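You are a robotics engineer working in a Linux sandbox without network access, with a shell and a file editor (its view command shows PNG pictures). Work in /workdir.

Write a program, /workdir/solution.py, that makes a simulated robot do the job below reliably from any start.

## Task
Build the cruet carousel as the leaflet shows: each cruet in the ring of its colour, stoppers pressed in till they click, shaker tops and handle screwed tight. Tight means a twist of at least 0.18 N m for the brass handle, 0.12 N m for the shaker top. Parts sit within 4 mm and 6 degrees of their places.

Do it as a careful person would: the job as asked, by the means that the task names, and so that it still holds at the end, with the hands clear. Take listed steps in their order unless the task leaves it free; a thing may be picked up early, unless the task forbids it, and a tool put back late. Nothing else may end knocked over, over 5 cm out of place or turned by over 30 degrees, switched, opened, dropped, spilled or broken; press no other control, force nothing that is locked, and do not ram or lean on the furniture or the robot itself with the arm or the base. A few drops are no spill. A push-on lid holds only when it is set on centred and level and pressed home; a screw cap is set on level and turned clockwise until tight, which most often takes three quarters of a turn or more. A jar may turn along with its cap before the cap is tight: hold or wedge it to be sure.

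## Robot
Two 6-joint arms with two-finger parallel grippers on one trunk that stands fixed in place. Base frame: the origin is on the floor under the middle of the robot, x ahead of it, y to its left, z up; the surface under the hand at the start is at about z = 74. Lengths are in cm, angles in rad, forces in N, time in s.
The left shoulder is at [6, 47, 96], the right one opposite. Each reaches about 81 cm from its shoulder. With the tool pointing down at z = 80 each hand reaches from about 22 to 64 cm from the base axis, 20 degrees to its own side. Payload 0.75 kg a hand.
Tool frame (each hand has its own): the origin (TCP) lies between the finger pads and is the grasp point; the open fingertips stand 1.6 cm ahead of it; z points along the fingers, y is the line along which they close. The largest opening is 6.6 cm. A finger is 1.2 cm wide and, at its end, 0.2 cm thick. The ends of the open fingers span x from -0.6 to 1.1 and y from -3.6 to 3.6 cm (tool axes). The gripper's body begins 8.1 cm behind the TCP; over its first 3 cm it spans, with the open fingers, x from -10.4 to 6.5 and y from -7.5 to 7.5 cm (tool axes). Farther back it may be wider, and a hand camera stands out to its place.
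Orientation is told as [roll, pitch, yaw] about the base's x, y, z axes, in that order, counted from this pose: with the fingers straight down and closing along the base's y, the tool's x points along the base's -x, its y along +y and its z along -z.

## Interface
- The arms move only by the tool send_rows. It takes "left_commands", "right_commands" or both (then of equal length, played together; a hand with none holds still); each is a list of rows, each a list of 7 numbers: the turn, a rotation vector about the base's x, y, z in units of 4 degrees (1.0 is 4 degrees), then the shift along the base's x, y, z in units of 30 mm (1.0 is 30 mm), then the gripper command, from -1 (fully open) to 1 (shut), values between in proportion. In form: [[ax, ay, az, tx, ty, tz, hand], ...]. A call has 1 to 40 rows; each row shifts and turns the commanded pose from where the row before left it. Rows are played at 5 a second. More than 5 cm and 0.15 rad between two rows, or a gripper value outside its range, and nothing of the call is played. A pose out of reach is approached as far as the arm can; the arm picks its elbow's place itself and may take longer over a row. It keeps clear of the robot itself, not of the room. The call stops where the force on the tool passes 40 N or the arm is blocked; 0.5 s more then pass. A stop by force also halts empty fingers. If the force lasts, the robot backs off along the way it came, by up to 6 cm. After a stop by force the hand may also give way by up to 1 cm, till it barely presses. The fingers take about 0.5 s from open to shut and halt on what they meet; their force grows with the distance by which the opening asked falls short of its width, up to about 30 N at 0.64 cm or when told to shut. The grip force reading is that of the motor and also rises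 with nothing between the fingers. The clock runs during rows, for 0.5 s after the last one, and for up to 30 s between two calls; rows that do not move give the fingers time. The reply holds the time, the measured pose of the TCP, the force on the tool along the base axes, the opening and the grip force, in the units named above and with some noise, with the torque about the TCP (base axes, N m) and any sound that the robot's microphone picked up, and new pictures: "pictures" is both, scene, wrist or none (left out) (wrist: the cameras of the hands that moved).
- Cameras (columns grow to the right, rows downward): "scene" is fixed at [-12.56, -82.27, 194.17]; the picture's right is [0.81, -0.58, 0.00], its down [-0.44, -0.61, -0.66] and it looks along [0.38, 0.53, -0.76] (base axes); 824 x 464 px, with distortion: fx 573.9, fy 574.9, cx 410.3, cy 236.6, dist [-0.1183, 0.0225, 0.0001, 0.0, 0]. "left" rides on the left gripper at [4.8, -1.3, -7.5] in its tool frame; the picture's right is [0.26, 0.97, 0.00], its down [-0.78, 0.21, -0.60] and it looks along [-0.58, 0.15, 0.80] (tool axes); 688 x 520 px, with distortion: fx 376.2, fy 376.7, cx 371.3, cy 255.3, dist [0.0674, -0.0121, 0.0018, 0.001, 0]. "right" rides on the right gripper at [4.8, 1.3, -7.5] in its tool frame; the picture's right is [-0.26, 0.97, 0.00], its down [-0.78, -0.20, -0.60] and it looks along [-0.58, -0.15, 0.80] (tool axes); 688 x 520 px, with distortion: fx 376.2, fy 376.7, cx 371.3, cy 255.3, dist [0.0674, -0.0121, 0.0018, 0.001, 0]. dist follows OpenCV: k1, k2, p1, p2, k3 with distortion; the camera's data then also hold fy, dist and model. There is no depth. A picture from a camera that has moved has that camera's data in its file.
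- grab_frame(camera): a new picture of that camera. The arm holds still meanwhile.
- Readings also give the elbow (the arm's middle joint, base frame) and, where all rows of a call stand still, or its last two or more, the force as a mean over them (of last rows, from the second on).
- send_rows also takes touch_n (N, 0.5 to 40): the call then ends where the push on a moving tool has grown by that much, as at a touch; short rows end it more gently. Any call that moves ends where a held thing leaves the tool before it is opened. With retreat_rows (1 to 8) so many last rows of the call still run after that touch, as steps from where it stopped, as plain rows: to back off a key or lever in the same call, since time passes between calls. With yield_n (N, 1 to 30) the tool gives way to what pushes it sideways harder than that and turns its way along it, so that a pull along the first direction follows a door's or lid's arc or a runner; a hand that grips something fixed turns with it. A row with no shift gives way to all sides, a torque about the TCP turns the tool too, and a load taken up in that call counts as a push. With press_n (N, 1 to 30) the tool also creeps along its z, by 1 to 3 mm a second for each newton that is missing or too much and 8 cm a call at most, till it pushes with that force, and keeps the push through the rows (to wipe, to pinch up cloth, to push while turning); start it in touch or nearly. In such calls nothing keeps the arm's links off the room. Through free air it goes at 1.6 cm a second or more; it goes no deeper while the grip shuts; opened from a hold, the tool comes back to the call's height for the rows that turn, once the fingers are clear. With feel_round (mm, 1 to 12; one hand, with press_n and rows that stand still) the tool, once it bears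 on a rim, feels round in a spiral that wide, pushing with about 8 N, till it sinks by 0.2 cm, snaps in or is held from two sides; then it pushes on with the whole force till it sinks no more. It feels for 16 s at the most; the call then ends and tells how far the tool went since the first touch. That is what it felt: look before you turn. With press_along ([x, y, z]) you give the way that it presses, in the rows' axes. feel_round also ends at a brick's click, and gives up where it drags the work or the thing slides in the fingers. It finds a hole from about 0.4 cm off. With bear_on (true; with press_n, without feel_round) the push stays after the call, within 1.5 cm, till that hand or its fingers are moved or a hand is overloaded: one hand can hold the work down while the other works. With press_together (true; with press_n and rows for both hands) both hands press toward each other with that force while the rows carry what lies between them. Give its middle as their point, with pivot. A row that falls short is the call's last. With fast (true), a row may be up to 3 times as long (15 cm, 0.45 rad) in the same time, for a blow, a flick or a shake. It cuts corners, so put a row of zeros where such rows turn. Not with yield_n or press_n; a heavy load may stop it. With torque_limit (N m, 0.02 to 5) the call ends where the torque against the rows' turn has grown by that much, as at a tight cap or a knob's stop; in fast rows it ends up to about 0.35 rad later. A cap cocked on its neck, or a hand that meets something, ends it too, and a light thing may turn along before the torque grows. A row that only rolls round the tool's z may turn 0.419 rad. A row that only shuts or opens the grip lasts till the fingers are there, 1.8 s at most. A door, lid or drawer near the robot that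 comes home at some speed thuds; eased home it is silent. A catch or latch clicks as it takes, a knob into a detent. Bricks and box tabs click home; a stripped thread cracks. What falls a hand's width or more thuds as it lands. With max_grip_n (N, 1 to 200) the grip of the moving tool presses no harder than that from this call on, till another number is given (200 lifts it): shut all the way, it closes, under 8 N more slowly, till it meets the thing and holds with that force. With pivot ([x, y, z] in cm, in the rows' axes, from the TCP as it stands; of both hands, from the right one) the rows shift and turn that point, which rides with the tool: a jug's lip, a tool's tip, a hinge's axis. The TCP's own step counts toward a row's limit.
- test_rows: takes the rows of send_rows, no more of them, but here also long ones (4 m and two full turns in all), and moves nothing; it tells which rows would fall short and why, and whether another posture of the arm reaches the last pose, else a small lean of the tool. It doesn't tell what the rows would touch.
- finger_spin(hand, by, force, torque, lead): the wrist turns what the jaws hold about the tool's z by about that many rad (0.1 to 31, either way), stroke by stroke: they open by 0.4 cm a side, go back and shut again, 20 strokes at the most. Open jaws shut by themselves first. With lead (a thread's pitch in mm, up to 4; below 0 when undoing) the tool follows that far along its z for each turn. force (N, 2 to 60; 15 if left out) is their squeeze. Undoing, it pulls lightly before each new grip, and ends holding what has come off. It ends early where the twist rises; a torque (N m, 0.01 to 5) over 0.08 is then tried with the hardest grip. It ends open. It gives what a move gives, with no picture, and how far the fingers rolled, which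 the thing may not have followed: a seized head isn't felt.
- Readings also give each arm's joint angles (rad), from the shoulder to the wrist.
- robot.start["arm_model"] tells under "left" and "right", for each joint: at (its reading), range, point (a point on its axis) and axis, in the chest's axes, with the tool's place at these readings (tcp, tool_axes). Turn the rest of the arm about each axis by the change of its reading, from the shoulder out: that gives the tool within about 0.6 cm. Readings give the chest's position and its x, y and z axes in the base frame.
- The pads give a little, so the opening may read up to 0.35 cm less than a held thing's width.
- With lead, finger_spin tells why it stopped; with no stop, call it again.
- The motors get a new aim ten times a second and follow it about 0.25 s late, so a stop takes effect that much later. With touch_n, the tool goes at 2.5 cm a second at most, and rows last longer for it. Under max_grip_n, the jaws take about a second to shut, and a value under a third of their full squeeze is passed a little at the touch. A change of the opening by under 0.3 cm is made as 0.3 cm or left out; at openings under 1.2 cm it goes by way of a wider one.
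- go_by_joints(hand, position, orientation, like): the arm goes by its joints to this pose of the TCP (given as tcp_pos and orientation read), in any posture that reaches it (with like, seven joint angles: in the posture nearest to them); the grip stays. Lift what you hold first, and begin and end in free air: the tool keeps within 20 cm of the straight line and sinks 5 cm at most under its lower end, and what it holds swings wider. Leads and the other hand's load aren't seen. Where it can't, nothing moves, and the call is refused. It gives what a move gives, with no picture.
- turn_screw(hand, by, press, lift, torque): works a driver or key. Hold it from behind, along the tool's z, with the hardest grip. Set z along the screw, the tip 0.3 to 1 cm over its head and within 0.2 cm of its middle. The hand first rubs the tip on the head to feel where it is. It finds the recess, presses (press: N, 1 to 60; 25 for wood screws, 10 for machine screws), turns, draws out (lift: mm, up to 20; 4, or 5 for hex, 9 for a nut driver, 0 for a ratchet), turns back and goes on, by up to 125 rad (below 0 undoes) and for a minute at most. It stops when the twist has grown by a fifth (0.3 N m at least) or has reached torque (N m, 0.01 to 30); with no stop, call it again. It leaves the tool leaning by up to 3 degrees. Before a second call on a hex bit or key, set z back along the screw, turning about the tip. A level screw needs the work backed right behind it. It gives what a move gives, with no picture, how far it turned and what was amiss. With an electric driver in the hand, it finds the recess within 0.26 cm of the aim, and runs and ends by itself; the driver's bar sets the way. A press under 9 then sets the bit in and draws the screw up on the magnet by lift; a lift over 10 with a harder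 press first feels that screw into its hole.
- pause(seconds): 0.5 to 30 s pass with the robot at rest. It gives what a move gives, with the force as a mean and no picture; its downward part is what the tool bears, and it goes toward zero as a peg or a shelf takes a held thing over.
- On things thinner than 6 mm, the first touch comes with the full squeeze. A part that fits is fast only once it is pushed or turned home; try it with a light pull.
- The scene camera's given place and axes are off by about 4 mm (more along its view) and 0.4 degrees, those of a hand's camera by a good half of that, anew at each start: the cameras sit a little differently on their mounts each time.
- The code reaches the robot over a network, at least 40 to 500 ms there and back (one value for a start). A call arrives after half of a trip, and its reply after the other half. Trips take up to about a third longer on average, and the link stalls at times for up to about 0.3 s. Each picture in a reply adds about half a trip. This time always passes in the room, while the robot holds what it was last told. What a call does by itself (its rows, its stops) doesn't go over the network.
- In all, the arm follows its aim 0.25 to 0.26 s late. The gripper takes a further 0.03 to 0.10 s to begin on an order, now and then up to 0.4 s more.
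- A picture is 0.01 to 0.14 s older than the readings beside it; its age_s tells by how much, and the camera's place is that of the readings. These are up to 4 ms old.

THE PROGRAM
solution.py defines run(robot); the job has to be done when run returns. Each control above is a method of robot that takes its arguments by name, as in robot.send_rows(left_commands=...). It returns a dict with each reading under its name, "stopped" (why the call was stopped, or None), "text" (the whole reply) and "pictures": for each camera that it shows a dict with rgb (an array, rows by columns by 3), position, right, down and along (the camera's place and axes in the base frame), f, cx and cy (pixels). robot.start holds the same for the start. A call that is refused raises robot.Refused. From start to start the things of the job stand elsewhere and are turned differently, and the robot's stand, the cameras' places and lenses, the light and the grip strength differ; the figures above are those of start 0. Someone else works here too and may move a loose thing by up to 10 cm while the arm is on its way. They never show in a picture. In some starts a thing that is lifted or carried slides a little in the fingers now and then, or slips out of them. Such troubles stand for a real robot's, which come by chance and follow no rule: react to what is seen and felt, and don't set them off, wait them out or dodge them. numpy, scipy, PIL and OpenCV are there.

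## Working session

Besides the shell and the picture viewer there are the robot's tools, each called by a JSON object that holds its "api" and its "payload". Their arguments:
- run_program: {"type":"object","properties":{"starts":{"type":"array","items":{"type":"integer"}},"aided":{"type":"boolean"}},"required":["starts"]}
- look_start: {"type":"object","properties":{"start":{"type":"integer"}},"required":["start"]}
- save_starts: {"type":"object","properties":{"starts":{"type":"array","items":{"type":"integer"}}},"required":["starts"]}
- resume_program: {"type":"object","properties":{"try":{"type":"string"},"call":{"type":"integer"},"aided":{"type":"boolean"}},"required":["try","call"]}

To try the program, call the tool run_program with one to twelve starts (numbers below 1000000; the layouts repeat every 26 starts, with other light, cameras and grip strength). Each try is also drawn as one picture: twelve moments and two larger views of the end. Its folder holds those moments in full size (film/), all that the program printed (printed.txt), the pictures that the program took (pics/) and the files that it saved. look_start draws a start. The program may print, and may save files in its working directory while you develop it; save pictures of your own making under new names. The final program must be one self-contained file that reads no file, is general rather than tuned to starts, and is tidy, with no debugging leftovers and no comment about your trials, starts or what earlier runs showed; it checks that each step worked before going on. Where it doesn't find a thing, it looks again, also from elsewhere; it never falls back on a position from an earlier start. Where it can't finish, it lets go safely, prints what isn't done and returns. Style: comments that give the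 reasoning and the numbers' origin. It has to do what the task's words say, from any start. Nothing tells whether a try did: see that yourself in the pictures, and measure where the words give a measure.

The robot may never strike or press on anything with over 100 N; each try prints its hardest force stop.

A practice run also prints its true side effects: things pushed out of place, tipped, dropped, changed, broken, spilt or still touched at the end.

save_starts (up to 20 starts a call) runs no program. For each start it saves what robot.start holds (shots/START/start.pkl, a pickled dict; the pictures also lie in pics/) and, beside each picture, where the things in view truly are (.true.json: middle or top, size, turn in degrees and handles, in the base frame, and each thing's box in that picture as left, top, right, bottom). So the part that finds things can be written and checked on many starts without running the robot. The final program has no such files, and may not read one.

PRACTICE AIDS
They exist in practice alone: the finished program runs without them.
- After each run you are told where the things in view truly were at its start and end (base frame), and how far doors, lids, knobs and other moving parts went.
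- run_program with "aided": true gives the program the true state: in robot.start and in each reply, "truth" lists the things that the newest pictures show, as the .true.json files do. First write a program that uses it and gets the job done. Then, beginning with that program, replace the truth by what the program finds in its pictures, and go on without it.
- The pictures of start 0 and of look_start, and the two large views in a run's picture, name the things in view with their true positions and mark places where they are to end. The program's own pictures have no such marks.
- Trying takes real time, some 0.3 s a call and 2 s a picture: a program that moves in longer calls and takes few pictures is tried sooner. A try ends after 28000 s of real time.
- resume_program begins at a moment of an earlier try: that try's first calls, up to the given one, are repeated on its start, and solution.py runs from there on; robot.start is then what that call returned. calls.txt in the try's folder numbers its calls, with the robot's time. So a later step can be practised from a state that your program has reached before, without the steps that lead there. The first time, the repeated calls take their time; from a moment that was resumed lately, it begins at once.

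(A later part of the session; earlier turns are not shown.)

```bash
cd /workdir; cat src/i_work.py src/j_scout.py
```

```text
OVER_TRAYS = TRAY + 9.0 + TIP_Z  # with the tool this high, the fingertips pass over the tallest loose part


class Bench:
    """What stands where, and the hands' ways between it."""

    def __init__(self, link):
        self.link = link
        self.arms = self.left, self.right = Arm(link, "left"), Arm(link, "right")
        self.observer = None
        self.forget()

    def forget(self):
        self.things, self.trays = [], []
        # As posts: the table, and the plate that the arms stand on, which ends at x = 20 with its top at 83.3.
        self.fixtures = np.array([[45.0, 0.0, 200.0, TABLE], [20.6 - 1000.0, 0.0, 1000.0, 83.5]])

    def other(self, arm):
        return self.left if arm is self.right else self.right

    def add_fixtures(self, points, radius, top):
        self.fixtures = np.r_[self.fixtures, np.c_[points[:, :2], np.full(len(points), radius), np.zeros(len(points)) + top]]

    def posts(self, *left_out):
        held = [arm.held for arm in self.arms]
        return np.concatenate([self.fixtures] + [t.posts() for t in self.things if t not in (*held, *left_out)])

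    def clearance(self, arm, pose, posts):
        """How far the hand, with what it holds, is from the posts."""
        points = [BODY_POINTS, finger_points(arm.opening if arm.held else FULL_OPENING * (1 - arm.grip) / 2)]
        if arm.held:
            points.append(arm.hold.apply(arm.held.skin()))
        return gap(pose.apply(np.concatenate(points)), posts)

    def clear_above(self, arm, pose, room=1.2):
        """The lowest pose straight above this one that leaves the hand that much room."""
        posts = self.posts()
        for rise in np.arange(0.0, 25.0, 0.5):
            if self.clearance(arm, pose.shifted(UP * rise), posts) >= room:
                break
        return pose.shifted(UP * rise)

    def rise(self, arm):
        """Lifts the hand straight up till it is clear of everything."""
        arm.move(arm.within_reach(self.clear_above(arm, arm.pose())), pace=1.2)

    def route(self, arm, goal):
        """Poses on the way to goal: straight up, and over at the lowest height that is clear."""
        ends, posts = (arm.pose(), goal), self.posts()
        lowest = min(end.p[2] for end in ends)
        # Someone may have moved a part: the empty hand keeps above them all.
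        for level in (lowest if arm.held else max(lowest, OVER_TRAYS)) + np.arange(0.0, 30.0, 1.5):
            tops = [arm.within_reach(end.shifted(UP * (level - end.p[2]))) if level > end.p[2] else end for end in ends]
            first = arm.joints() if tops[0] is ends[0] else arm.joints_for(tops[0])
            last = arm.joints_for(tops[1])
            if first is None or last is None:
                continue
            poses = [arm.chain.true_pose(q) for q in arm.way(first, last, 2.0)]
            # The arm strays by up to a centimetre on a long way, less so near its ends.
            if all(self.clearance(arm, pose, posts) > min(2.0, 0.9 + 0.3 * min(np.linalg.norm(pose.p - end.p) for end in ends))
                   for pose in poses):
                return [top for top, end in zip(tops, ends) if top is not end]
        raise Trouble("no clear way for the %s hand" % arm.side)

    def travel(self, arm, goal):
        arm.move(*self.route(arm, goal), goal)

    def park(self, arm):
        """Takes a hand back to its own side, out of the other's way and high above the tray."""
        rest = Pose([33.0, 40.0 * arm.sign, 97.0], attitude(0.0))
        if self.observer is arm:
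            self.observer = None
        if np.linalg.norm(arm.pose().p - rest.p) > 3.0:
            self.travel(arm, rest)

    def make_way(self, arm, point):
        """Parks the other hand unless it is well to its own side of a point that this one is going to."""
        other = self.other(arm)
        if (other.pose().p[1] - point[1]) * other.sign < 24.0:
            self.park(other)

    def watch(self, worker, point, poses):
        """Sets the other hand's camera to see a point from another side, while the worker is in these poses.

        One camera alone tells a distance along its view only by size.
        """
        arm, posts = self.other(worker), self.posts()
        hand = cKDTree(np.concatenate([pose.apply(np.r_[BODY_POINTS, finger_points(5.0)]) for pose in poses]))
        ring = np.array([point + heading(a) for a in np.arange(12) * math.pi / 6])
        tool, best = poses[0], (-math.inf, None)
        arm.ask_opening(FULL_OPENING)
        for distance, lean, swing in itertools.product((27.0, 33.0), (0.55, 0.3), (0.0, 0.35, -0.35, 0.7, -0.7)):
            pose = arm.facing(point, distance, arm.bearing(point) + swing, lean)
            if arm.reach_left(pose) < 1.0 or arm.joints_for(pose) is None or self.clearance(arm, pose, posts) < 2.5:
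                continue
            eye = pose.apply(arm.eye)
            hidden = [thing.blocks(ring, eye) for thing in self.things if thing is not worker.held and 2.5 < thing.away(point) < 20]
            hidden += [hull_blocks(planes, tool.local(ring), tool.local(eye), 0.1) for planes in hand_hulls(3.0)]
            apart = hand.query(pose.apply(np.r_[BODY_POINTS, finger_points(FULL_OPENING)]))[0].min()
            angle = np.linalg.norm(np.cross(unit(eye - point), unit(tool.apply(worker.eye) - point)))
            merit = (0.5 * angle - np.any(hidden, axis=0).mean() - 0.03 * distance - 0.15 * abs(swing) + min(0.0, apart - 5.0)
                     - 0.01 * np.linalg.norm(pose.p - arm.pose().p))
            best = max(best, (merit, pose), key=lambda b: b[0])
        if best[0] < -3.0:
            return self.park(arm)
        if np.linalg.norm(best[1].p - arm.pose().p) > 1.5:
            if (worker.pose().p[1] - best[1].p[1]) * worker.sign < 21.0:
                self.park(worker)
            self.travel(arm, best[1])
        self.observer = arm

    def views(self, arm):
        """New pictures of this hand's camera and, if it is watching, the other's."""
        views = [arm.look()]
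        if self.observer is self.other(arm):
            views.append(self.observer.look())
            views[1].other_hands.append((views[0].tool, hand_hulls(arm.opening)))
        if arm.held:
            arm.held.pose = views[0].tool @ arm.hold
        return views

    def view_of(self, point, distance, swing=0.0):
        """A picture of a place from the nearer hand, as steeply from above as it reaches; [] if none does."""
        for arm in sorted(self.arms, key=lambda a: a.distance(point)):
            arm.ask_opening(FULL_OPENING)
            for lean in (-0.25, 0.0, 0.2, 0.4, 0.6, 0.8):
                pose = self.clear_above(arm, arm.facing(point, distance, arm.bearing(point) + swing, lean), 2.5)
                if arm.reach_left(pose) > 1.0 and arm.joints_for(pose) is not None:
                    self.make_way(arm, pose.p)
                    self.observer = None
                    self.travel(arm, pose)
                    return [arm.look()]
        return []

    def plan(self, thing, frames, rise):
        """The best way to take a part and to put it into one of these frames, coming down by rise."""
        best, kind = Plan(), thing.kind
        around, own = self.posts(thing), thing.posts()
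        if thing.upright() and frames[0].tilt() < 0.1:
            grips = [(grip_pose(kind, lean), lean) for lean in (0.0, 0.15, 0.3, 0.45, 0.6, 0.75, 0.9, 1.05)]
        else:  # a turn is best shared evenly between taking and putting
            even = (thing.pose.tilt() + frames[0].tilt()) / 2
            grips = [(side_grip(kind, sign * (even + more)), abs(more))
                     for more in (0.0, 0.12, -0.12, 0.3, -0.3, 0.5, -0.5) for sign in (1, -1)]
        for (grip, cost), arm in itertools.product(grips, self.arms):
            if best.merit > 2.4 - cost:  # more than any stances can give
                continue
            merit, take = best_stance(arm, frames_of(thing), grip, open_for(kind), around, own, 6.0)
            if merit + 1.25 - cost > best.merit and take:
                more, put = best_stance(arm, frames, grip, GRIPS[kind][0] + RELEASE, around, None, rise)
                # Either stance touching something spoils the plan.
                merit = merit + more - cost + 3.0 * (min(merit, 0.0) + min(more, 0.0))
                if merit > best.merit:
                    best = Plan(merit, arm, grip, take, put)
        return best


# Where the left camera looks (x, y on the table), from how far, and the hand's yaw and lean; the right
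# one does the mirror image. Each place shows from several sides, and the wrist's postures differ
# enough to tell the joints' errors apart.
SURVEY = [(40, 46, 30, 0.0, -0.1), (57, 47, 31, 0.4, 0.15), (53, 33, 31, 0.9, 0.35), (37, 24, 28, 0.5, -0.2),
          (63, 27, 33, -0.2, 0.25), (36, 36, 28, -0.6, -0.25), (46, 28, 29, -1.0, 0.0), (52, 18, 31, -1.5, 0.35),
          (64, 6, 42, -0.5, 0.6), (49, 4, 31, -0.8, 0.25), (36, 6, 31, -1.1, 0.1), (58, 14, 36, 0.0, 0.4)]
AREA = np.array([[18.0, -68.0], [84.0, 66.0]])  # all of the table that the hands can work on
DECKS = {"foot": 1.55, "cage": 1.0, "platter": 1.0}  # the discs, and how thick they are
# Shares of a part's edges that show: chance gives up to a third, and never close to a half.
LIKELY, SURE = 0.35, 0.45


class Scout:
    """Finds the parts, and what else stands on the table."""

    def __init__(self, bench):
        self.bench = bench
        self.lost_at = None  # where a part went missing last
        self.looks = 0

    def survey(self):
        """Pictures of the whole table. The hands go through their stations in opposite order, so they never meet."""
        arms, views = self.bench.arms, []
        for stations in zip(SURVEY, SURVEY[::-1]):
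            rows = {}
            for arm, (x, y, distance, yaw, lean) in zip(arms, stations):
                goal = arm.facing(np.array([x, arm.sign * y, TABLE]), distance, arm.sign * yaw, lean)
                rows[arm] = arm.rows_for(arm.path_through([arm.must_reach(goal)], 4.5))
            stopped = self.bench.link.send(rows)
            if stopped:
                raise Trouble(stopped)
            views += [arm.look() for arm in arms]
        return views

    def take_stock(self):
        """Calibrates the arms and notes what is on the table."""
        bench, chains, views = self.bench, [arm.chain for arm in self.bench.arms], self.survey()
        bench.forget()
        for chain in chains:
            pixels = [view.smooth[::6, ::6].reshape(-1, 3) for view in views if view.chain is chain]
            chain.white = np.percentile(np.concatenate(pixels), 98, axis=0)
        tracks = feature_tracks(views)
        calibrate(views, chains, tracks)
        # The discs are large enough to be found while heights are still unsure by half a centimetre.
        chart = Chart(views, *AREA, 0.15)
        for kind in DECKS:
            rest = Pose(UP * (TABLE if kind == "foot" else TRAY))
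            trials = candidates(chart, kind, rest, self.free(chart, 5.0), 2)
            shares = {t: fit([([t], (0.5, 0.5, 0, 0, 0, 0.05))], views, bench.things, (6, 4, 3))[t] for t in trials}
            if not trials:
                raise Trouble("the %s was not found" % kind)
            bench.things.append(max(trials, key=shares.get))
        calibrate(views, chains, tracks, bench.things, 5)
        self.find_trays(Chart(views, *AREA, 0.2))
        self.find_bystanders(tracks[4])
        for tray in bench.trays:  # now that it is known where they are, their corners get a look from above
            views = views + self.views_around(tray.pose.p, [(-10, 8), (11, 9), (11, -9), (-10, -8)], 31.0)
        chart = self.chart_of_table(views)
        # Those that are hardest to mistake go first, and bar their places to the others.
        for kind in ("chilli", "salt", "pepper", "soy", "vinegar", "handle", "lid", "top", "collar", "stopper", "ball"):
            self.spot(chart, kind, COUNTS[kind])
        sharp = [thing for thing in bench.things if thing.upright() and thing.kind in (*DECKS, *CRUETS, "collar")]
        calibrate(views, chains, tracks, sharp, 4)
        for thing in bench.things:
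            fit([([thing], (0.1, 0.1, 0, 0, 0, 0.02))], views, bench.things, (2,))

    def find_trays(self, chart):
        """The trays lie to the left and the right, the strip that holds the balls in the left one."""
        bench, points = self.bench, chart.points(0.0)
        for sign in (1.0, -1.0):
            score, tray = find_plate(chart, (16.7, 15.5), 1.5, 75.2, sign * points[..., 1] > 12.0)
            if score < 0.3:
                raise Trouble("the trays were not found")
            bench.trays.append(tray)
            floor = np.array([(x, y, 0.0) for x in np.linspace(-14, 14, 8) for y in np.linspace(-13, 13, 8)])
            bench.add_fixtures(tray.pose.apply(floor), 3.0, TRAY)
            bench.add_fixtures(tray.border(0.7, 0.5)[0], 0.5, 75.25)
        score, strip = find_plate(chart, (1.6, 13.5), 0.0, 75.05, bench.trays[0].outside(points) < 0)
        if score > 0.5:
            bench.add_fixtures(strip.pose.apply(np.outer(np.linspace(-12.3, 12.3, 25), [0, 1, 0])), 1.65, 75.05)

    def find_bystanders(self, points):
        """Makes obstacles of the leaflet and whatever else carries clusters of features above the table."""
        bench = self.bench
        strange = (points[:, 2] > 76.0) & (points[:, 0] > 30.0) & (points[:, 0] < 95.0)
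        for tray in bench.trays:
            strange &= tray.outside(points) > 1.0
        for thing in bench.things:
            strange &= thing.away(points) > thing.radius + 2.0
        points = points[strange]
        points = points[cKDTree(points).query_ball_point(points, 2.5, return_length=True) >= 5]
        points = points[np.argsort(-points[:, 2])]
        points = points[np.unique(np.round(points[:, :2] / 2.0), axis=0, return_index=True)[1]]
        bench.add_fixtures(points, 2.0, points[:, 2] + 1.5)

    def free(self, chart, radius, *left_out):
        """The chart's places at which a part of this radius would not overlap a known one."""
        free = np.ones((len(chart.xs), len(chart.ys)), bool)
        for thing in self.bench.things:
            if thing not in left_out:
                x, y, _ = thing.middle()
                free &= np.hypot(chart.xs[:, None] - x, chart.ys - y) > thing.radius + radius - 0.6
        return free

    def grounds(self, chart, radius, on_decks):
        """The levels that a part may rest on, the likeliest first, each with its free places."""
        points, free = chart.points(0.0), self.free(chart, radius)
        outside = np.min([tray.outside(points) for tray in self.bench.trays], axis=0)
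        grounds = [(TRAY, free & (outside < 0.5 - radius)), (TABLE, free & (outside > radius - 0.5))]
        discs = [thing for thing in self.bench.things if thing.kind in DECKS]
        for disc in discs if on_decks else ():
            grounds.append((disc.pose.p[2] + DECKS[disc.kind], self.free(chart, radius, *discs) & (disc.away(points) < disc.radius)))
        return [(level, places) for level, places in grounds if places.any()]

    def looks_right(self, thing, views):
        """Whether a thing has its kind's colour, and not rather that of a kind with the same shape."""
        if thing.kind not in COLOURS:
            return True
        colours = thing.colours(views, self.bench.things)
        gaps = {kind: colour_gap(colours, kind) for kind in COLOURS if KINDS[kind] is thing.pieces and len(colours)}
        return bool(gaps) and gaps[thing.kind] == min(gaps.values()) < 0.6

    def spot(self, chart, kind, count, on_decks=False):
        """Adds up to count things of a kind that the chart shows and that are not yet known; returns them."""
        bench, shares = self.bench, {}
        radius = KINDS[kind][0][0].radius
        for rest, (level, free) in itertools.product(rests(kind), self.grounds(chart, radius, on_decks)):
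            for thing in candidates(chart, kind, rest.shifted(UP * level), free, count + 3):
                share = fit([([thing], (0.2, 0.2, 0, 0, 0, 0.2))], chart.views, bench.things, (4, 2, 2))[thing]
                rivals = [t for t in shares if t.away(thing.middle()) < 1.5 * radius]
                if share > max([LIKELY] + [shares[t] for t in rivals]) and self.looks_right(thing, chart.views):
                    shares = {**{t: s for t, s in shares.items() if t not in rivals}, thing: share}
            if sum(share > SURE for share in shares.values()) >= count:
                break
        found = sorted(shares, key=shares.get, reverse=True)[:count]
        bench.things += found
        return found

    def chart_of_table(self, views):
        middles = np.array([tray.pose.p[:2] for tray in self.bench.trays])
        return Chart(views, middles.min(axis=0) - 24.0, middles.max(axis=0) + 22.0)

    def views_around(self, point, offsets, distance=28.0):
        """Pictures from above of the places at these offsets from a point.

        The yaw changes from each picture to the next, so a second look never repeats the first.
        """
        views = []
        for x, y in offsets:
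            place = np.array([point[0] + x, point[1] + y, TRAY])
            views += self.bench.view_of(place, distance, 0.65 * math.sin(2.0 * self.looks))
            self.looks += 1
        return views

    def searches(self, near):
        """Charts from new pictures: of the surroundings of a place, if one is given, then of the whole table."""
        views = []
        if near is not None:
            views += self.views_around(near, [(4, 0), (-4, 6), (-4, -6), (-9, 0)])
            yield Chart(views, near[:2] - 16.0, near[:2] + 16.0)
        left, right = (tray.pose.p for tray in self.bench.trays)
        for middle in (left, (left + right) / 2, right):
            views += self.views_around(middle, [(7, 8), (-13, 8), (-4, 0), (-13, -8), (7, -8)])
        yield self.chart_of_table(views)

    def miss(self, thing):
        self.bench.things.remove(thing)
        self.lost_at = thing.middle()

    def find(self, kinds):
        """Searches for one more part for each entry of a list of kinds."""
        for chart in self.searches(self.lost_at) if kinds else ():
            kinds = [kind for kind in kinds if not self.spot(chart, kind, 1, on_decks=True)]
            if not kinds:
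                break
```

```bash
cd /workdir; cat src/k_carousel.py src/l_hands.py
```

```text
# Per kind (cm): the height of its seat over its host's underside, the heights over the seat at which
# it can catch on the way down, how high it stays when merely set on, and how well it has to be lined up.
FITS = {
    "cage": (1.55, (7.6, 5.3), 0.0, 0.14),
    "ball": (0.0, (1.0,), 0.0, 0.2),
    "platter": (3.55, (5.6, 3.3), 0.0, 0.14),
    "collar": (6.88, (2.27,), 0.0, 0.09),
    "handle": (7.68, (1.47,), 0.74, 0.09),
    **dict.fromkeys(CRUETS, (1.03, (0.77,), 0.0, 0.14)),
    "lid": (4.12, (0.68,), 0.0, 0.09),
    "stopper": (6.72, (0.9,), 0.1, 0.09),
    "top": (4.66, (1.34,), 0.51, 0.09),
}
SEEN = 0.25  # the share of its edges that a part shows at least in a single close view
HOSTS = {"lid": ("chilli",), "stopper": ("soy", "vinegar"), "top": ("salt", "pepper")}


class Seat:
    """The place of one part on its host."""

    def __init__(self, kind, host, offset):
        height, self.catches, self.proud, self.tolerance = FITS[kind]
        self.host, self.offset = host, offset + UP * height
        # It is pushed a little onto its rest; a ball is dropped, as the fingers reach below its middle.
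        self.lowest = 0.4 if kind == "ball" else self.proud - 0.25
        self.highest = self.proud + 0.3
        self.loose = self.proud > 0  # it has yet to be screwed down or pressed in
        self.turned = 0.0

    def place(self, above=0.0):
        return self.host.pose.apply(self.offset) + UP * above

    def holds(self, thing):
        """Whether a thing sits in it: by the task's 4 mm and 6 degrees, but for a thread not yet screwed down."""
        x, y, z = thing.pose.p - self.place()
        return math.hypot(x, y) < 0.4 and -0.3 < z < self.highest and thing.pose.tilt() < 0.1


class Carousel:
    """The foot and the parts on it. They are taken to spin as one with the rotor: the cage, later the platter."""

    def __init__(self, bench):
        self.bench, self.foot = bench, None
        self.seats = {}
        self.covered = []  # the parts that the platter hides
        self.rotor = None
        self.rings = None  # the cruet that belongs in each of the platter's rings

    def parts(self):
        return [self.foot, *self.seats]

    def lacks(self, kind):
        """How many parts of a kind are still to be mounted."""
        return COUNTS[kind] - sum(part.kind == kind for part in (*self.covered, *self.seats))

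    def open_seats(self, kind):
        if kind == "ball":
            spots = [(self.rotor, offset) for _, offset in self.rotor.pieces[1:]]
        elif kind in CRUETS:
            spots = [(self.rotor, self.rotor.pieces[1 + self.rings.index(kind)][1])]
        else:
            spots = [(part, np.zeros(3)) for part in self.parts() if part.kind in HOSTS.get(kind, ("foot",))]
        taken = [seat.place() for part, seat in self.seats.items() if part.kind == kind]
        seats = [Seat(kind, *spot) for spot in spots]
        return [seat for seat in seats if all(np.linalg.norm(seat.place() - place) > 1.0 for place in taken)]

    def add(self, thing, seat):
        if thing.kind in DECKS:
            self.covered, self.seats = list(self.seats), {}
            for part in self.covered:
                self.bench.things.remove(part)
            self.rotor, self.foot.pose.R = thing, thing.pose.R
        self.seats[thing] = seat
        self.arrange()

    def arrange(self, spin=0.0):
        """Stands the foot level on the table, spun on by an angle, and puts each part at its seat."""
        x, y, _ = self.foot.pose.p
        R = turn(UP * (math.atan2(self.foot.pose.R[1, 0], self.foot.pose.R[0, 0]) + spin))
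        self.foot.pose = Pose([x, y, TABLE], R)
        for thing, seat in self.seats.items():
            thing.pose = Pose(seat.place(seat.proud), R)

    def find_spin(self, views, reach):
        """Spins it by up to reach to where it matches best; in sectors, as outlines change with the spin."""
        trials, fine = [], np.outer(np.arange(-13, 14) * 0.008, [0, 0, 0, 0, 0, 1])
        for sector in np.arange(-round(reach / 0.2), round(reach / 0.2) + 1) * 0.2:
            self.arrange(sector)
            twist, score = best_twist(self.parts(), fine, views, self.bench.things)
            trials.append((score - 0.03 * abs(sector), sector + twist[5]))
            self.arrange(-sector)
        self.arrange(max(trials)[1])

    def see(self, views):
        """Finds its place, close to where it was, and its spin; tells whether it shows there."""
        before = self.foot.pose
        for reach in (0.0, 2.5):
            if self.match(views, reach) > SEEN:
                return True
            self.foot.pose = before
            self.arrange()
            for view in views:
                view.update()
        return False

    def match(self, views, reach):
        """Fits it to the views, after a search within reach; returns the share of its edges that show."""
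        self.arrange()
        parts, things = self.parts(), self.bench.things
        if reach:  # by the discs' rims alone, which look the same at any spin
            rims = [Thing(part.kind, part.pose, rims_only=True) for part in parts if part.kind in DECKS]
            shift = best_twist(rims, shift_grid(X_AXIS, Y_AXIS, reach, 0.1), views, things)[0]
            self.foot.pose = self.foot.pose.moved(shift)
        if self.rotor:
            self.find_spin(views, math.pi / (len(self.rotor.pieces) - 1))
        # Play in the wrist puts each view off by up to 6 mm of its own.
        self.arrange()
        shifts = [best_twist(parts, shift_grid(X_AXIS, Y_AXIS, 0.72, 0.08), [view], things)[0][:3] for view in views]
        for view, shift in zip(views, shifts):
            view.shift(shifts[0] - shift)
        self.foot.pose = self.foot.pose.shifted(shifts[0])
        self.find_spin(views, 0.0)
        if self.rings:
            self.count_rings(views)
        return fit([(parts, (0.2, 0.2, 0.05, 0.01, 0.01, 0.02))], views, things, (4, 3, 2), True)[self.rotor or self.foot]

    def measure(self, views, thing, seat):
        """Finds a part that should be at its seat, by itself; tells whether it shows there."""
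        things = self.bench.things
        thing.pose = Pose(seat.place(seat.proud), turn(UP * math.atan2(thing.pose.R[1, 0], thing.pose.R[0, 0])))
        if thing.kind == "ball":
            return fit([([thing], (0.1, 0.1, 0, 0, 0, 0))], views, things, (5, 3, 2, 2), True)[thing] > SEEN
        if thing.kind in DECKS:
            find_spin(thing, views)
        rises = np.arange(-0.1, seat.catches[-1] + 0.3, 0.04) - seat.proud
        scan([thing], np.outer(rises, [0, 0, 1, 0, 0, 0]), views, things)
        share = fit([([thing], (0.15, 0.15, 0.15, 0.03, 0.03, 0.03))], views, things, (5, 3, 2, 2), True)[thing]
        # The rims of an empty seat can pass for those of its part, so they must not show themselves.
        return share > max(SEEN, showing_through(thing, seat.host, views, things) + 0.12)

    def ring_gaps(self, views, kinds):
        """For each ring, how unlike each of these cruets its colour is; zeros for one that does not show."""
        colours = [self.rotor.colours(views, self.bench.things, piece) for piece in range(1, 6)]
        return np.array([[colour_gap(own, kind) if len(own) > 8 else 0.0 for kind in kinds] for own in colours])

    def read_rings(self, views):
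        """Gives each ring the cruet of its colour."""
        gaps = self.ring_gaps(views, CRUETS)
        rings, cruets = linear_sum_assignment(gaps)
        if not (gaps.any(axis=1) & (gaps[rings, cruets] < 0.8)).all():
            raise Trouble("the rings' colours are unclear")
        self.rings = [CRUETS[k] for k in cruets]

    def count_rings(self, views):
        """Edges tell the spin only up to a fifth of a turn; the rings' colours tell the rest."""
        gaps = self.ring_gaps(views, self.rings)
        costs = [np.trace(np.roll(gaps, -fifths, axis=0)) for fifths in range(5)]
        if min(costs) < costs[0] - 0.8:
            self.arrange(np.argmin(costs) * 2 * math.pi / 5)

    def spin_to_face(self, point, arm):
        """The spin that brings a point on the rotor nearest to an arm."""
        x, y, _ = point - self.foot.pose.p
        return wrap(arm.bearing(self.foot.pose.p) + math.pi - math.atan2(y, x))


def slides(tool, part, reach, swing):
    """The twists by which a part can have slid between the pads: along them, and about the line between them."""
    spins = np.outer(np.arange(-round(swing / 0.08), round(swing / 0.08) + 1) * 0.08, tool.R[:, 1])
    shifts = shift_grid(tool.R[:, 0], tool.R[:, 2], reach, max(0.07, reach / 10))
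    return np.concatenate([shifts + np.r_[np.cross(spin, part.pose.p - tool.p), spin] for spin in spins])


def swung(pose, centre, angle):
    """A pose turned about the upright line through centre."""
    R = turn(UP * angle)
    return Pose(centre - R @ centre, R) @ pose


class Hands:
    """Taking parts, and putting them down or into their seats."""

    def __init__(self, robot):
        self.bench = Bench(Link(robot))
        self.scout, self.carousel = Scout(self.bench), Carousel(self.bench)

    def hover(self, arm, goal):
        """Takes the empty hand to well above a pose."""
        top = self.bench.clear_above(arm, goal)
        self.bench.travel(arm, arm.within_reach(top.shifted(UP * max(0.0, OVER_TRAYS - top.p[2]))))

    def sight(self, thing, views, reach=0.6):
        """Finds a loose part close to where it was. If it is not there, it counts as missing."""
        things = self.bench.things
        if thing.kind != "ball":
            scan([thing], shift_grid(X_AXIS, Y_AXIS, reach, 0.08), views, things)
        if len(thing.pieces) > 1:
            find_spin(thing, views)
        share = fit([([thing], (0.25, 0.25, 0, 0, 0, 0.08))], views, things)[thing]
        if share < SEEN or not self.scout.looks_right(thing, views):
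            self.scout.miss(thing)
            raise Trouble("the %s is not where it was" % thing.kind)

    def see_carousel(self, views):
        if not self.carousel.see(views):
            raise Trouble("the carousel is not where it was")

    def close_on(self, arm, kind, goal, force):
        """Lowers the open hand onto a part and grips it."""
        for pose in (arm.within_reach(self.bench.clear_above(arm, goal)), goal.shifted(UP * 0.3)):
            if arm.pose().p[2] > pose.p[2] and arm.push(pose, pace=1.5, touch_n=20):
                raise Trouble("the hand met something on its way down to the %s" % kind)
        arm.push(goal, pace=0.3)
        arm.shut(force)
        if abs(arm.width - GRIPS[kind][0] + 0.15) > 0.4:  # the pads give by up to 3.5 mm
            raise Trouble("the fingers missed the %s" % kind)

    def pick(self, thing, plan):
        arm, bench = plan.arm, self.bench
        bench.make_way(arm, thing.middle())
        arm.ask_opening(open_for(thing.kind))
        self.hover(arm, plan.take @ plan.grip)
        self.sight(thing, [arm.look()])
        frame = min(frames_of(thing), key=lambda f: np.linalg.norm(f.R - plan.take.R))
        self.close_on(arm, thing.kind, frame @ plan.grip, 20 if thing.kind == "ball" else 30)  # a ball can squirt out
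        arm.held, arm.hold = thing, arm.pose().inverse() @ thing.pose
        arm.hold.p[1] -= arm.hold.apply(UP * GRIPS[thing.kind][2])[1]  # the fingers have centred it
        bench.rise(arm)

    def let_go(self, arm):
        arm.relax()
        if arm.held:
            arm.held.pose, arm.held = arm.held_pose(), None
        if arm.grip == 1.0:
            arm.set_opening(arm.opening + RELEASE)
        self.bench.rise(arm)

    def look(self, arm, host=None):
        """Measures how the part lies in the hand and, in the same pictures, where its host is.

        Tells whether the part shows in the hand about as it was taken.
        """
        views, things, part = self.bench.views(arm), self.bench.things, arm.held
        loose = [([part], (0.1, 0.1, 0.1, 0.03, 0.03, 0.03))]
        if host:
            self.see_carousel(views)
            loose.append((self.carousel.parts(), (0.05, 0.05, 0.03, 0.003, 0.003, 0.01)))
            if host.kind in CRUETS:  # it has 1.3 mm of play in its ring
                scan([host], shift_grid(X_AXIS, Y_AXIS, 0.22, 0.05), views, things)
                loose.append(([host], (0.08, 0.08, 0.03, 0.005, 0.005, 0)))
        tool = views[0].tool
        for reach, swing in ((0.4, 0.0), (1.2, 0.5)):
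            part.pose = tool @ arm.hold
            if part.kind != "ball":
                scan([part], slides(tool, part, reach, swing), views, things)
            if fit(loose, views, things, (4, 3, 2, 2), True)[part] > SEEN:
                arm.hold = tool.inverse() @ part.pose
                return True
        return False

    def passes(self, arm, seat, R, catch, aside):
        """Pushes the part 5 mm past a height at which it could catch; tells whether it went."""
        arm.push(arm.holding_at(seat.place(catch - 0.5) + aside, R), pace=0.5)
        x, y, z = arm.held_pose().p - seat.place()
        return z < catch - 0.17 and math.hypot(x, y) < 0.5

    def insert(self, arm, seat, R):
        """Brings the held part into its seat, with the hand's axes near R."""
        bench, entry = self.bench, seat.catches[0]
        near = arm.holding_at(seat.place(entry + 2.5), R)
        bench.watch(arm, seat.place(entry), [near.shifted(-UP * 2.0), near.shifted(UP * 4.0)])
        top = arm.within_reach(bench.clear_above(arm, near))
        bench.travel(arm, top)
        if top.p[2] > near.p[2] + 0.6:  # the way down passes close by other parts
            self.look(arm, seat.host)
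        for attempt in range(7):
            arm.approach(arm.holding_at(seat.place(entry + 1.0), R), pace=1.5)
            if not self.look(arm, seat.host):
                raise Trouble("the %s does not lie in the hand as it should" % arm.held.kind)
            # After two failures the pictures may be off by a millimetre: try all round.
            aside = heading(2.4 * attempt) * (0.12 if attempt > 1 else 0.0)
            arm.line_up(arm.holding_at(seat.place(entry + 0.35) + aside, R), seat.tolerance)
            if all(self.passes(arm, seat, R, catch, aside) for catch in seat.catches):
                arm.push(arm.holding_at(seat.place(seat.lowest) + aside, R), pace=0.6)
                return
        raise Trouble("the %s does not go in" % arm.held.kind)

    def mount(self, thing, seat, plan):
        """Takes a part to its seat, and makes sure that it stays there."""
        arm, carousel = plan.arm, self.carousel
        self.pick(thing, plan)
        self.bench.link.clicked = False
        self.insert(arm, seat, (plan.put @ plan.grip).R)
        self.let_go(arm)
        views = self.bench.views(arm)
        if not (carousel.see(views) and carousel.measure(views, thing, seat) and seat.holds(thing)):
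            thing.pose = Pose(seat.place())
            self.scout.miss(thing)
            raise Trouble("the %s does not show in its seat" % thing.kind)
        carousel.add(thing, seat)

    def free_spots(self, thing):
        """The roomiest places on the trays for a part, preferring those near it and near a shoulder."""
        bench = self.bench
        grid = np.array([(x, y, 0.0) for x in np.arange(-14, 15.0) for y in np.arange(-13, 14.0)])
        spots = np.concatenate([tray.pose.apply(grid) for tray in bench.trays])
        spots[:, 2] = TRAY
        posts = bench.posts(thing)
        posts = posts[posts[:, 3] > TRAY + 0.2]
        room = (np.linalg.norm(spots[:, None, :2] - posts[:, :2], axis=2) - posts[:, 2]).min(axis=1) - thing.size
        far = np.min([arm.distance(spots) for arm in bench.arms], axis=0)
        merit = np.minimum(room, 4.0) - 0.04 * thing.away(spots) - 0.1 * np.abs(far - 46.0) - 100.0 * (room < 0.3)
        best = []
        while len(best) < 3 and (not best or merit.max() > -50.0):
            best.append(spots[merit.argmax()])
            merit[np.linalg.norm(spots - best[-1], axis=1) < 4.0] = -math.inf
        return best

    def put_down(self, arm, frame, R):
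        """Sets the held part down in a frame, with the hand's axes near R, and looks where it has come to rest."""
        bench, thing, axis = self.bench, arm.held, frame.R[:, 2]
        bench.make_way(arm, frame.p)
        bench.observer = None
        bench.travel(arm, arm.within_reach(bench.clear_above(arm, arm.holding_at(frame.p, R, axis), 2.0)))
        known = self.look(arm)
        arm.approach(arm.holding_at(frame.p + UP * 0.6, R, axis), pace=1.2)
        arm.push(arm.holding_at(frame.p - UP * 0.2, R, axis), pace=0.3)
        self.let_go(arm)
        thing.pose = Pose([*thing.pose.p[:2], frame.p[2]], frame.R)
        if known:
            self.sight(thing, [arm.look()])
        else:  # a search will tell which way up it is
            self.scout.miss(thing)

    def put_back(self, arm):
        """Returns the held part to a tray, the way up that it is."""
        thing = arm.held
        self.bench.rise(arm)
        thing.pose = arm.held_pose()
        rest = min(rests(thing.kind), key=lambda r: abs(r.tilt() - thing.pose.tilt()))
        frames = [resting(thing.kind, rest, spot, k * math.pi / 12) for spot in self.free_spots(thing) for k in range(24)]
        x, y, _ = thing.pose.R[:, 2]
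        grip = Pose(thing.pose.p, turn(UP * math.atan2(y, x)) @ rest.R).inverse() @ arm.pose()
        _, frame = best_stance(arm, frames, grip, arm.opening + RELEASE, self.bench.posts(), None, 3.0)
        if frame is None:
            raise Trouble("there is no place for the %s" % thing.kind)
        self.put_down(arm, frame, (frame @ grip).R)

    def set_up(self, thing):
        """Moves a part one step nearer to standing upright in a roomy place.

        One that is upside down, or lies where the hand can't raise it, is first laid down crosswise to
        the arm: there the wrist can lean either way.
        """
        bench, spots, now = self.bench, self.free_spots(thing), thing.pose
        stood = [frame for spot in spots for frame in frames_at(spot)]
        plan = Plan() if thing.inverted() else bench.plan(thing, stood, 3.0)
        for spot, yaw in itertools.product(spots, (1.8, -1.8, 1.2, -1.2, 2.4, -2.4)):
            if plan.sound() or thing.upright():
                break
            bearing = min(bench.arms, key=lambda arm: arm.distance(spot)).bearing(spot)
            laid = thing.pose = resting(thing.kind, rests(thing.kind)[1], spot, bearing + yaw)
            raisable, thing.pose = bench.plan(thing, stood, 3.0).sound(), now
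            if raisable:
                plan = bench.plan(thing, frames_at(laid.p, laid.R[:, 2]), 3.0)
        if not plan.sound():
            raise Trouble("there is no clear grip for the %s" % thing.kind)
        self.pick(thing, plan)
        self.put_down(plan.arm, plan.put, (plan.put @ plan.grip).R)
```

```bash
cd /workdir; cat src/m_turn.py src/z_run.py
```

```text
STEP = 0.07  # rad between the poses of a turning hand; two of them fit into a row


class Stroke:
    """One grip's worth of turning: the hand's pose at its start, and the angle about centre that it can go."""

    def __init__(self, merit=-math.inf, arm=None, thing=None, start=None, centre=None, angle=0.0):
        self.merit, self.arm, self.thing = merit, arm, thing
        self.start, self.centre, self.angle = start, centre, angle

    def poses(self):
        return [swung(self.start, self.centre, a) for a in np.linspace(0, self.angle, round(abs(self.angle) / STEP) + 1)]


class Wrench:
    """Turns a gripped part clockwise and feels when it is tight.

    A thread runs free, is stiff for its last 30 degrees or so, and then stops dead.
    """

    # Per kind: the pitch (cm); the angle (rad) that surely runs free, a little less than the thread's
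    # length gives; the twist that the task asks for (N m); and the push (N) while it runs free, and at
    # least and at most after that. A shaker would spin along in its ring, but the push wedges it there,
    # by some 0.011 N m for each newton; beyond 24 N the pads slide.
    THREADS = {"handle": (0.14, 26.0, 0.18, 2.0, 2.0, 2.0), "top": (0.35, 8.8, 0.12, 10.0, 18.0, 24.0)}
    FRICTION = 0.06  # what the wrist reads while a thread runs free (N m), give or take 0.04

    def __init__(self, kind, seat):
        self.pitch, self.free, self.twist, self.light, self.push, self.hardest = self.THREADS[kind]
        self.seat = seat
        self.stiff = 0.0  # the angle turned at more than the twist asked for

    def felt(self, arm):
        """The twist about the upright, from the last joint alone: the others' friction is far larger."""
        axis = arm.read_pose().R[:, 2]
        return float(np.dot(arm.reading("ft_torque"), axis) / axis[2]) - self.FRICTION

    def turn(self, arm, poses):
        """Goes through the poses of a stroke, or till the part is tight."""
        seat, top, done, count = self.seat, arm.pose().p[2], 0, 1
        poses = [Pose([*pose.p[:2], top - self.pitch * STEP * k / (2 * math.pi)], pose.R) for k, pose in enumerate(poses)]
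        if seat.turned < self.free:
            done = min(len(poses) - 1, math.ceil((self.free - seat.turned) / STEP))
            seat.turned += STEP * done
            if arm.bear(poses[done % 2:done + 1:2], -UP * self.light, torque_limit=0.3):
                seat.turned = self.free
                return
        # Fingers that lose their hold on the knurl's flats close a little.
        while done < len(poses) - 1 and seat.loose and arm.opening > arm.width - 0.15:
            if arm.bear(poses[done + count:done:-2][::-1], -UP * self.push):
                return
            done, seat.turned, twist = done + count, seat.turned + STEP * count, self.felt(arm)
            self.stiff += STEP * (twist > self.twist)
            seat.loose = self.stiff < 0.55 and twist < 0.34
            if 0.05 < twist < self.twist + 0.03:  # the shaker may be slipping
                self.push = min(self.push + 1.0, self.hardest)
            count = 1 if twist > 0.05 or self.stiff else min(6, len(poses) - 1 - done)


class Turner(Hands):
    """Work on parts that are mounted: dragging, turning, screwing and pressing."""

    def hover_over(self, arm, thing, poses, opening):
        """Takes a hand to above the first of the poses at a mounted part; returns how far a new look shifts the part."""
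        before = thing.pose.p
        self.bench.watch(arm, thing.middle(), poses[::8] + poses[-1:])
        arm.ask_opening(opening)
        self.hover(arm, poses[0])
        views = self.bench.views(arm)
        self.see_carousel(views)
        seat = self.carousel.seats.get(thing)
        if seat and seat.loose:
            if self.carousel.measure(views, thing, seat) and seat.holds(thing):
                seat.proud = max(0.0, thing.pose.p[2] - seat.place()[2])
            elif seat.turned > math.pi:  # the thread has it, whatever hides it
                self.carousel.arrange()
            else:
                raise Trouble("the %s does not show in its seat" % thing.kind)
        return thing.pose.p - before

    def drag(self, place):
        """Slides the bare foot over the table by its spindle."""
        foot = self.carousel.foot
        plan = self.bench.plan(foot, frames_at(place), 6.0)
        if not plan.sound():
            raise Trouble("the foot is out of reach")
        arm, start, end = plan.arm, plan.take @ plan.grip, plan.put @ plan.grip
        shift = self.hover_over(arm, foot, [start, end], open_for("foot"))
        self.close_on(arm, "foot", start.shifted(shift * [1, 1, 0]), 30)
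        hold = arm.pose().inverse() @ foot.pose
        for _ in range(3):
            if arm.push(end, pace=0.7) or np.linalg.norm((arm.pose().p - end.p)[:2]) < 0.7:
                break
            arm.strain = np.zeros(6)  # the soft arm trails: lead by as much again
        foot.pose.p = (arm.pose() @ hold).p
        self.carousel.arrange()
        self.let_go(arm)

    def spin_stroke(self, angle):
        """The best grip, on the rotor's hub or on a cruet, for spinning the rotor by as much of angle as can be."""
        bench, centre, best = self.bench, self.carousel.foot.pose.p, Stroke()
        angles = np.linspace(0, angle, round(abs(angle) / 0.1) + 1)
        for thing in [part for part in self.carousel.seats if part is self.carousel.rotor or part.kind in CRUETS]:
            posts, own = bench.posts(thing), thing.posts()
            for lean, arm in itertools.product((0.0, 0.15, 0.3, 0.45, 0.6), bench.arms):
                grip = grip_pose(thing.kind, lean)
                for start in [frame @ grip for frame in frames_at(thing.pose.p)]:
                    poses = list(itertools.takewhile(lambda pose: arm.reach_left(pose.shifted(UP * 4.0)) > 0.3,
                                                     (swung(start, centre, a) for a in angles)))
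                    merit = abs(angles[len(poses) - 1]) - 1.5 * lean if poses else -math.inf
                    if merit > best.merit + 0.01 and arm.turns_through(poses):
                        clear = hand_gap(start, open_for(thing.kind), posts, own)
                        merit += min(0.0, 3.0 * (clear - 0.7))
                        if merit > best.merit and clear > 0.4:
                            best = Stroke(merit, arm, thing, start, centre, angles[len(poses) - 1])
        return best

    def bring_round(self, seat, arm):
        """Spins the rotor till a seat faces an arm."""
        for _ in range(5):
            angle = self.carousel.spin_to_face(seat.place(), arm)
            stroke = self.spin_stroke(angle) if abs(angle) > 0.35 else Stroke()
            if abs(stroke.angle) < 0.25:
                return
            shift = self.hover_over(stroke.arm, stroke.thing, stroke.poses(), open_for(stroke.thing.kind))
            stroke.start, stroke.centre = stroke.start.shifted(shift * [1, 1, 0]), self.carousel.foot.pose.p
            self.close_on(stroke.arm, stroke.thing.kind, stroke.start, 30)
            stroke.arm.follow(stroke.poses())
            self.carousel.arrange(stroke.angle)
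            self.let_go(stroke.arm)
            self.see_carousel(self.bench.views(stroke.arm))

    def screw_stroke(self, thing):
        """The longest clockwise stroke with the least lean."""
        bench, best = self.bench, Stroke()
        posts, own, opening = bench.posts(thing), thing.posts(), GRIPS[thing.kind][0] + RELEASE
        for lean, arm in itertools.product((0.0, 0.1, 0.2, 0.3, 0.45, 0.6), bench.arms):
            grip = grip_pose(thing.kind, lean, 0.05)  # on the wrist's own axis, which then does nearly all the turning
            yaws = arm.bearing(thing.pose.p) - np.arange(-26, 27) * 0.1
            poses = [Pose(thing.pose.p, turn(UP * yaw)) @ grip for yaw in yaws]
            free = [arm.reach_left(pose.shifted(UP * 2.0)) > 0.3 and arm.joints_for(pose) is not None
                    and hand_gap(pose, opening, posts, own) > 0.4 for pose in poses]
            for ok, run in itertools.groupby(zip(free, poses), lambda pair: pair[0]):
                run = [pose for _, pose in run]
                angle = 0.1 * (len(run) - 1)
                merit = min(angle, 3.0) + 0.02 * angle - 3.0 * lean + 0.02 * min(arm.reach_left(run[0]), 5.0)
                if ok and angle > 0.45 and merit > best.merit:
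                    best = Stroke(merit, arm, thing, run[0], thing.pose.p, -angle)
        return best

    def screw(self, thing):
        """Turns a part down its thread, stroke by stroke, till it is tight."""
        seat = self.carousel.seats[thing]
        wrench, limit = Wrench(thing.kind, seat), seat.turned + 2.0 * Wrench.THREADS[thing.kind][1]
        if thing.kind == "top" and self.screw_stroke(thing).merit < 2.0:
            self.bring_round(seat, min(self.bench.arms, key=lambda a: a.distance(self.carousel.foot.pose.p)))
        while seat.loose:
            stroke = self.screw_stroke(thing)
            if stroke.arm is None:
                raise Trouble("there is no room to turn the %s" % thing.kind)
            if seat.turned > limit:
                raise Trouble("the %s turns without getting tight" % thing.kind)
            poses = stroke.poses()
            shift = self.hover_over(stroke.arm, thing, poses, GRIPS[thing.kind][0] + RELEASE)
            poses = [pose.shifted(shift) for pose in poses]
            self.close_on(stroke.arm, thing.kind, poses[0], 200)
            wrench.turn(stroke.arm, poses)
            self.let_go(stroke.arm)
        seat.proud = 0.0

    def press(self, thing):
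        """Presses a stopper in with the tips of the shut fingers, harder and harder till it clicks."""
        bench, link, best = self.bench, self.bench.link, (-math.inf, None, None)
        for lean, arm in itertools.product((0.0, 0.15, 0.3, 0.45, 0.6), bench.arms):
            R = attitude(0.0, lean)  # a leaning tip bears on its corner
            grip = Pose(UP * thing.height - R @ [PAD_X + min(3.0 * lean, 0.6), 0.0, TIP_Z], R)
            merit, frame = best_stance(arm, frames_at(thing.pose.p), grip, 0.0, bench.posts(thing), None, 3.0)
            if merit - lean > best[0]:
                best = (merit - lean, arm, frame @ grip)
        _, arm, goal = best
        if arm and not link.clicked:  # it may have clicked as it was set in
            goal = goal.shifted(self.hover_over(arm, thing, [goal], 4.0))
            arm.shut(30)
            arm.line_up(goal.shifted(UP * 0.4), 0.15)
            for force in (10.0, 15.0, 20.0, 25.0):
                if link.clicked or arm.bear([goal], -UP * force):
                    break
            arm.relax()
            bench.rise(arm)
        if not link.clicked:
            raise Trouble("the stopper has not clicked")
        seat = self.carousel.seats[thing]
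        link.clicked, seat.loose, seat.proud = False, False, 0.0


# The leaflet's order, after the foot; within a group any order will do.
ORDER = (("cage",), ("ball",), ("platter",), ("collar",), ("handle",), CRUETS, ("lid",), ("stopper",), ("top",))
PATIENCE = 10  # tries without progress, after which the job is given up


class Job(Turner):
    """The leaflet's steps. What is done next follows from what is seen to be done, so trouble only sets it back."""

    def __init__(self, robot):
        super().__init__(robot)
        self.foot_placed = False
        self.checked = True

    def unmounted(self, kind):
        return [thing for thing in self.bench.things if thing.kind == kind and thing not in self.carousel.seats]

    def missing(self, kinds):
        """A kind for each part of these kinds that is neither mounted nor known to lie somewhere."""
        return [kind for kind in kinds for _ in range(self.carousel.lacks(kind) - len(self.unmounted(kind)))]

    def due(self):
        """The kinds of the parts that may be mounted next."""
        groups = ([kind for kind in kinds if self.carousel.lacks(kind)] for kinds in ORDER)
        return next(filter(None, groups), [])

    def find_parts(self):
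        self.scout.take_stock()
        self.carousel.foot, = self.unmounted("foot")
        self.scout.find(self.missing(COUNTS))

    def place_foot(self):
        """Draws the foot to where both arms can work on it, clear of the trays and of what lies about."""
        bench, foot = self.bench, self.carousel.foot
        # The table ends 3.6 cm before the trays, and the arms' plate needs some distance.
        front = max(33.0, min(tray.border(1.0)[0][:, 0].min() for tray in bench.trays) + 5.5)
        places = np.array([(x, y, TABLE) for x in np.arange(front, 64.0, 0.5) for y in np.arange(-20.0, 20.0, 0.5)])
        ways = foot.pose.p + np.linspace(0.3, 1.0, 4)[:, None, None] * (places - foot.pose.p)
        rooms = [tray.outside(ways) - 0.3 for tray in bench.trays]
        rooms += [thing.away(ways) - thing.radius - 1.0 for thing in bench.things if thing is not foot]
        room = np.min(rooms, axis=(0, 1)) - foot.radius

        def cost(points):
            left, right = (arm.distance(points) for arm in bench.arms)
            # The right arm has most to do; and whichever is nearer should reach the handle without a lean.
            return np.maximum(left, right + 1.0) + 0.3 * np.maximum(np.minimum(left, right), 54.0)

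        costs = cost(places) + 0.1 * foot.away(places) + 5.0 * np.maximum(1.5 - room, 0.0)
        if costs.min() < cost(foot.pose.p) - 2.0:
            self.drag(places[costs.argmin()])
            self.checked = False
        self.foot_placed = True

    def best_plan(self, thing, seat):
        return self.bench.plan(thing, frames_at(seat.place(max(seat.lowest, 0.0))), seat.catches[0] + 2.5)

    def fit_one(self):
        """Mounts whichever of the parts that are due is easiest just now, or sets one up for that."""
        carousel, kinds = self.carousel, self.due()
        self.scout.find(self.missing(kinds))
        things = sorted((thing for kind in kinds for thing in self.unmounted(kind)), key=lambda t: -t.away(carousel.foot.pose.p))
        if not things:
            raise Trouble("a %s can't be found" % kinds[0])
        things = [thing for thing in things if thing.away(carousel.foot.pose.p) < 10.0] or things  # it may block a seat
        nearest = {thing.kind: thing for thing in things if thing.upright()}
        if not nearest:
            return self.set_up(things[-1])
        options = [(self.best_plan(thing, seat), thing, seat) for kind, thing in nearest.items() for seat in carousel.open_seats(kind)]
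        plan, thing, seat = max(options, key=lambda option: option[0].merit)
        if carousel.foot.away(seat.place()) > 1.0:
            # Spin the rotor first where that makes the work a good deal easier.
            arm = plan.arm or min(self.bench.arms, key=lambda a: a.distance(thing.middle()))
            angle = carousel.spin_to_face(seat.place(), arm)
            carousel.arrange(angle)
            gain = self.best_plan(thing, seat).merit - max(plan.merit, -10.0)
            carousel.arrange(-angle)
            if gain > 0.35:
                self.bring_round(seat, arm)
                plan = self.best_plan(thing, seat)
        if not plan.sound():
            return self.set_up(thing)
        self.mount(thing, seat, plan)
        self.checked = self.due() != ["platter"]  # a last look at the balls before it covers them

    def fasten(self):
        thing = next(thing for thing, seat in self.carousel.seats.items() if seat.loose)
        if thing.kind == "stopper":
            self.press(thing)
        else:
            self.screw(thing)
            self.checked = False

    def overview(self):
        """Pictures of the carousel from three sides. If it has been moved, it is searched for."""
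        carousel, scout = self.carousel, self.scout
        views = scout.views_around(carousel.foot.pose.p, [(0, 0)] * 3, 30.0)
        if carousel.see(views):
            return views
        disc, before = carousel.rotor or carousel.foot, carousel.foot.pose
        for chart in scout.searches(before.p):
            for trial in candidates(chart, disc.kind, Pose(UP * disc.pose.p[2]), scout.free(chart, 5.0, *carousel.parts()), 1):
                carousel.foot.pose = Pose(trial.pose.p, before.R)
                carousel.arrange()
                views = scout.views_around(trial.pose.p, [(0, 0)] * 3, 30.0)
                if carousel.see(views):
                    self.foot_placed = bool(carousel.seats)
                    return views
        carousel.foot.pose = before
        carousel.arrange()
        raise Trouble("the carousel can't be found")

    def review(self):
        """Looks the carousel over, and brings the notes on what is mounted up to date."""
        carousel, views = self.carousel, self.overview()
        if carousel.rotor and carousel.rotor.kind == "platter" and not carousel.rings:
            carousel.read_rings(views)
        hosts = [seat.host for seat in carousel.seats.values()]
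        for thing, seat in list(carousel.seats.items()):
            if seat.turned and not seat.loose:  # a third of a centimetre is more than the pictures err by
                seat.loose = carousel.measure(views, thing, seat) and thing.pose.p[2] > seat.place()[2] + 0.33
            trapped = (thing is carousel.rotor or thing in hosts or seat.turned > math.pi
                       or (thing.kind == "collar" and not carousel.lacks("handle"))
                       or (thing.kind == "stopper" and not seat.loose))
            if not (trapped or (carousel.measure(views, thing, seat) and seat.holds(thing))):
                del carousel.seats[thing]
                self.scout.miss(thing)
        # A part that has gone missing may lie in its seat, or askew on it.
        for kind in set(self.missing(self.due())):
            for seat in carousel.open_seats(kind):
                thing = Thing(kind, Pose(seat.place()))
                if self.missing([kind]) and carousel.measure(views, thing, seat) and self.scout.looks_right(thing, views):
                    self.bench.things.append(thing)
                    if seat.holds(thing):
                        carousel.add(thing, seat)
        carousel.arrange()

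    def free_hand(self, arm):
        """Sets down what a hand holds, or notes what it has lost, and lifts it clear."""
        if arm.held and arm.has_lost():
            arm.held.pose = arm.held_pose()
            self.scout.miss(arm.held)
            arm.held = None
        if arm.held:
            self.put_back(arm)
        else:
            self.let_go(arm)

    def steps_left(self):
        """What is still to be done, in order, as (words, action)."""
        carousel = self.carousel
        steps = [("find the parts", self.find_parts)] * (carousel.foot is None)
        steps += [("place the foot", self.place_foot)] * (not self.foot_placed)
        steps += [("fasten the " + thing.kind, self.fasten) for thing, seat in carousel.seats.items() if seat.loose]
        steps += [("mount a " + kind, self.fit_one) for kinds in ORDER for kind in kinds for _ in range(carousel.lacks(kind))]
        return steps

    def advance(self):
        """After trouble, or work that may have shifted something, it looks the carousel over; else it does a step."""
        if self.checked:
            return self.steps_left()[0][1]()
        for arm in self.bench.arms:
            self.free_hand(arm)
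        if self.carousel.foot:
            self.review()
        self.checked = True

    def work(self):
        fewest, idle = math.inf, 0
        while (self.steps_left() or not self.checked) and idle < 2 * PATIENCE:
            try:
                self.advance()
            except Trouble as trouble:
                print("Looking again, since %s." % trouble)
                self.checked = False
            left = len(self.steps_left())
            fewest, idle = min(fewest, left), 0 if left < fewest else idle + 1

    def clear_hand(self, arm):
        """Leaves a hand empty and away from the work, whatever has happened."""
        try:
            self.free_hand(arm)
        except Trouble:  # then its load is lowered right here, till it rests on something
            pose = arm.pose()
            arm.push(pose.shifted(UP * (TRAY + TIP_Z - pose.p[2])), touch_n=12)
            self.let_go(arm)
        self.bench.park(arm)


def run(robot):
    job = Job(robot)
    job.work()
    for arm in job.bench.arms:
        try:
            job.clear_hand(arm)
        except Trouble as trouble:
            print("The %s hand stays where it is, since %s." % (arm.side, trouble))
    left = [words for words, _ in job.steps_left()] + ["check the result"] * (not job.checked)
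    print("Not done: %s." % "; ".join(left) if left else "The carousel is built.")
```

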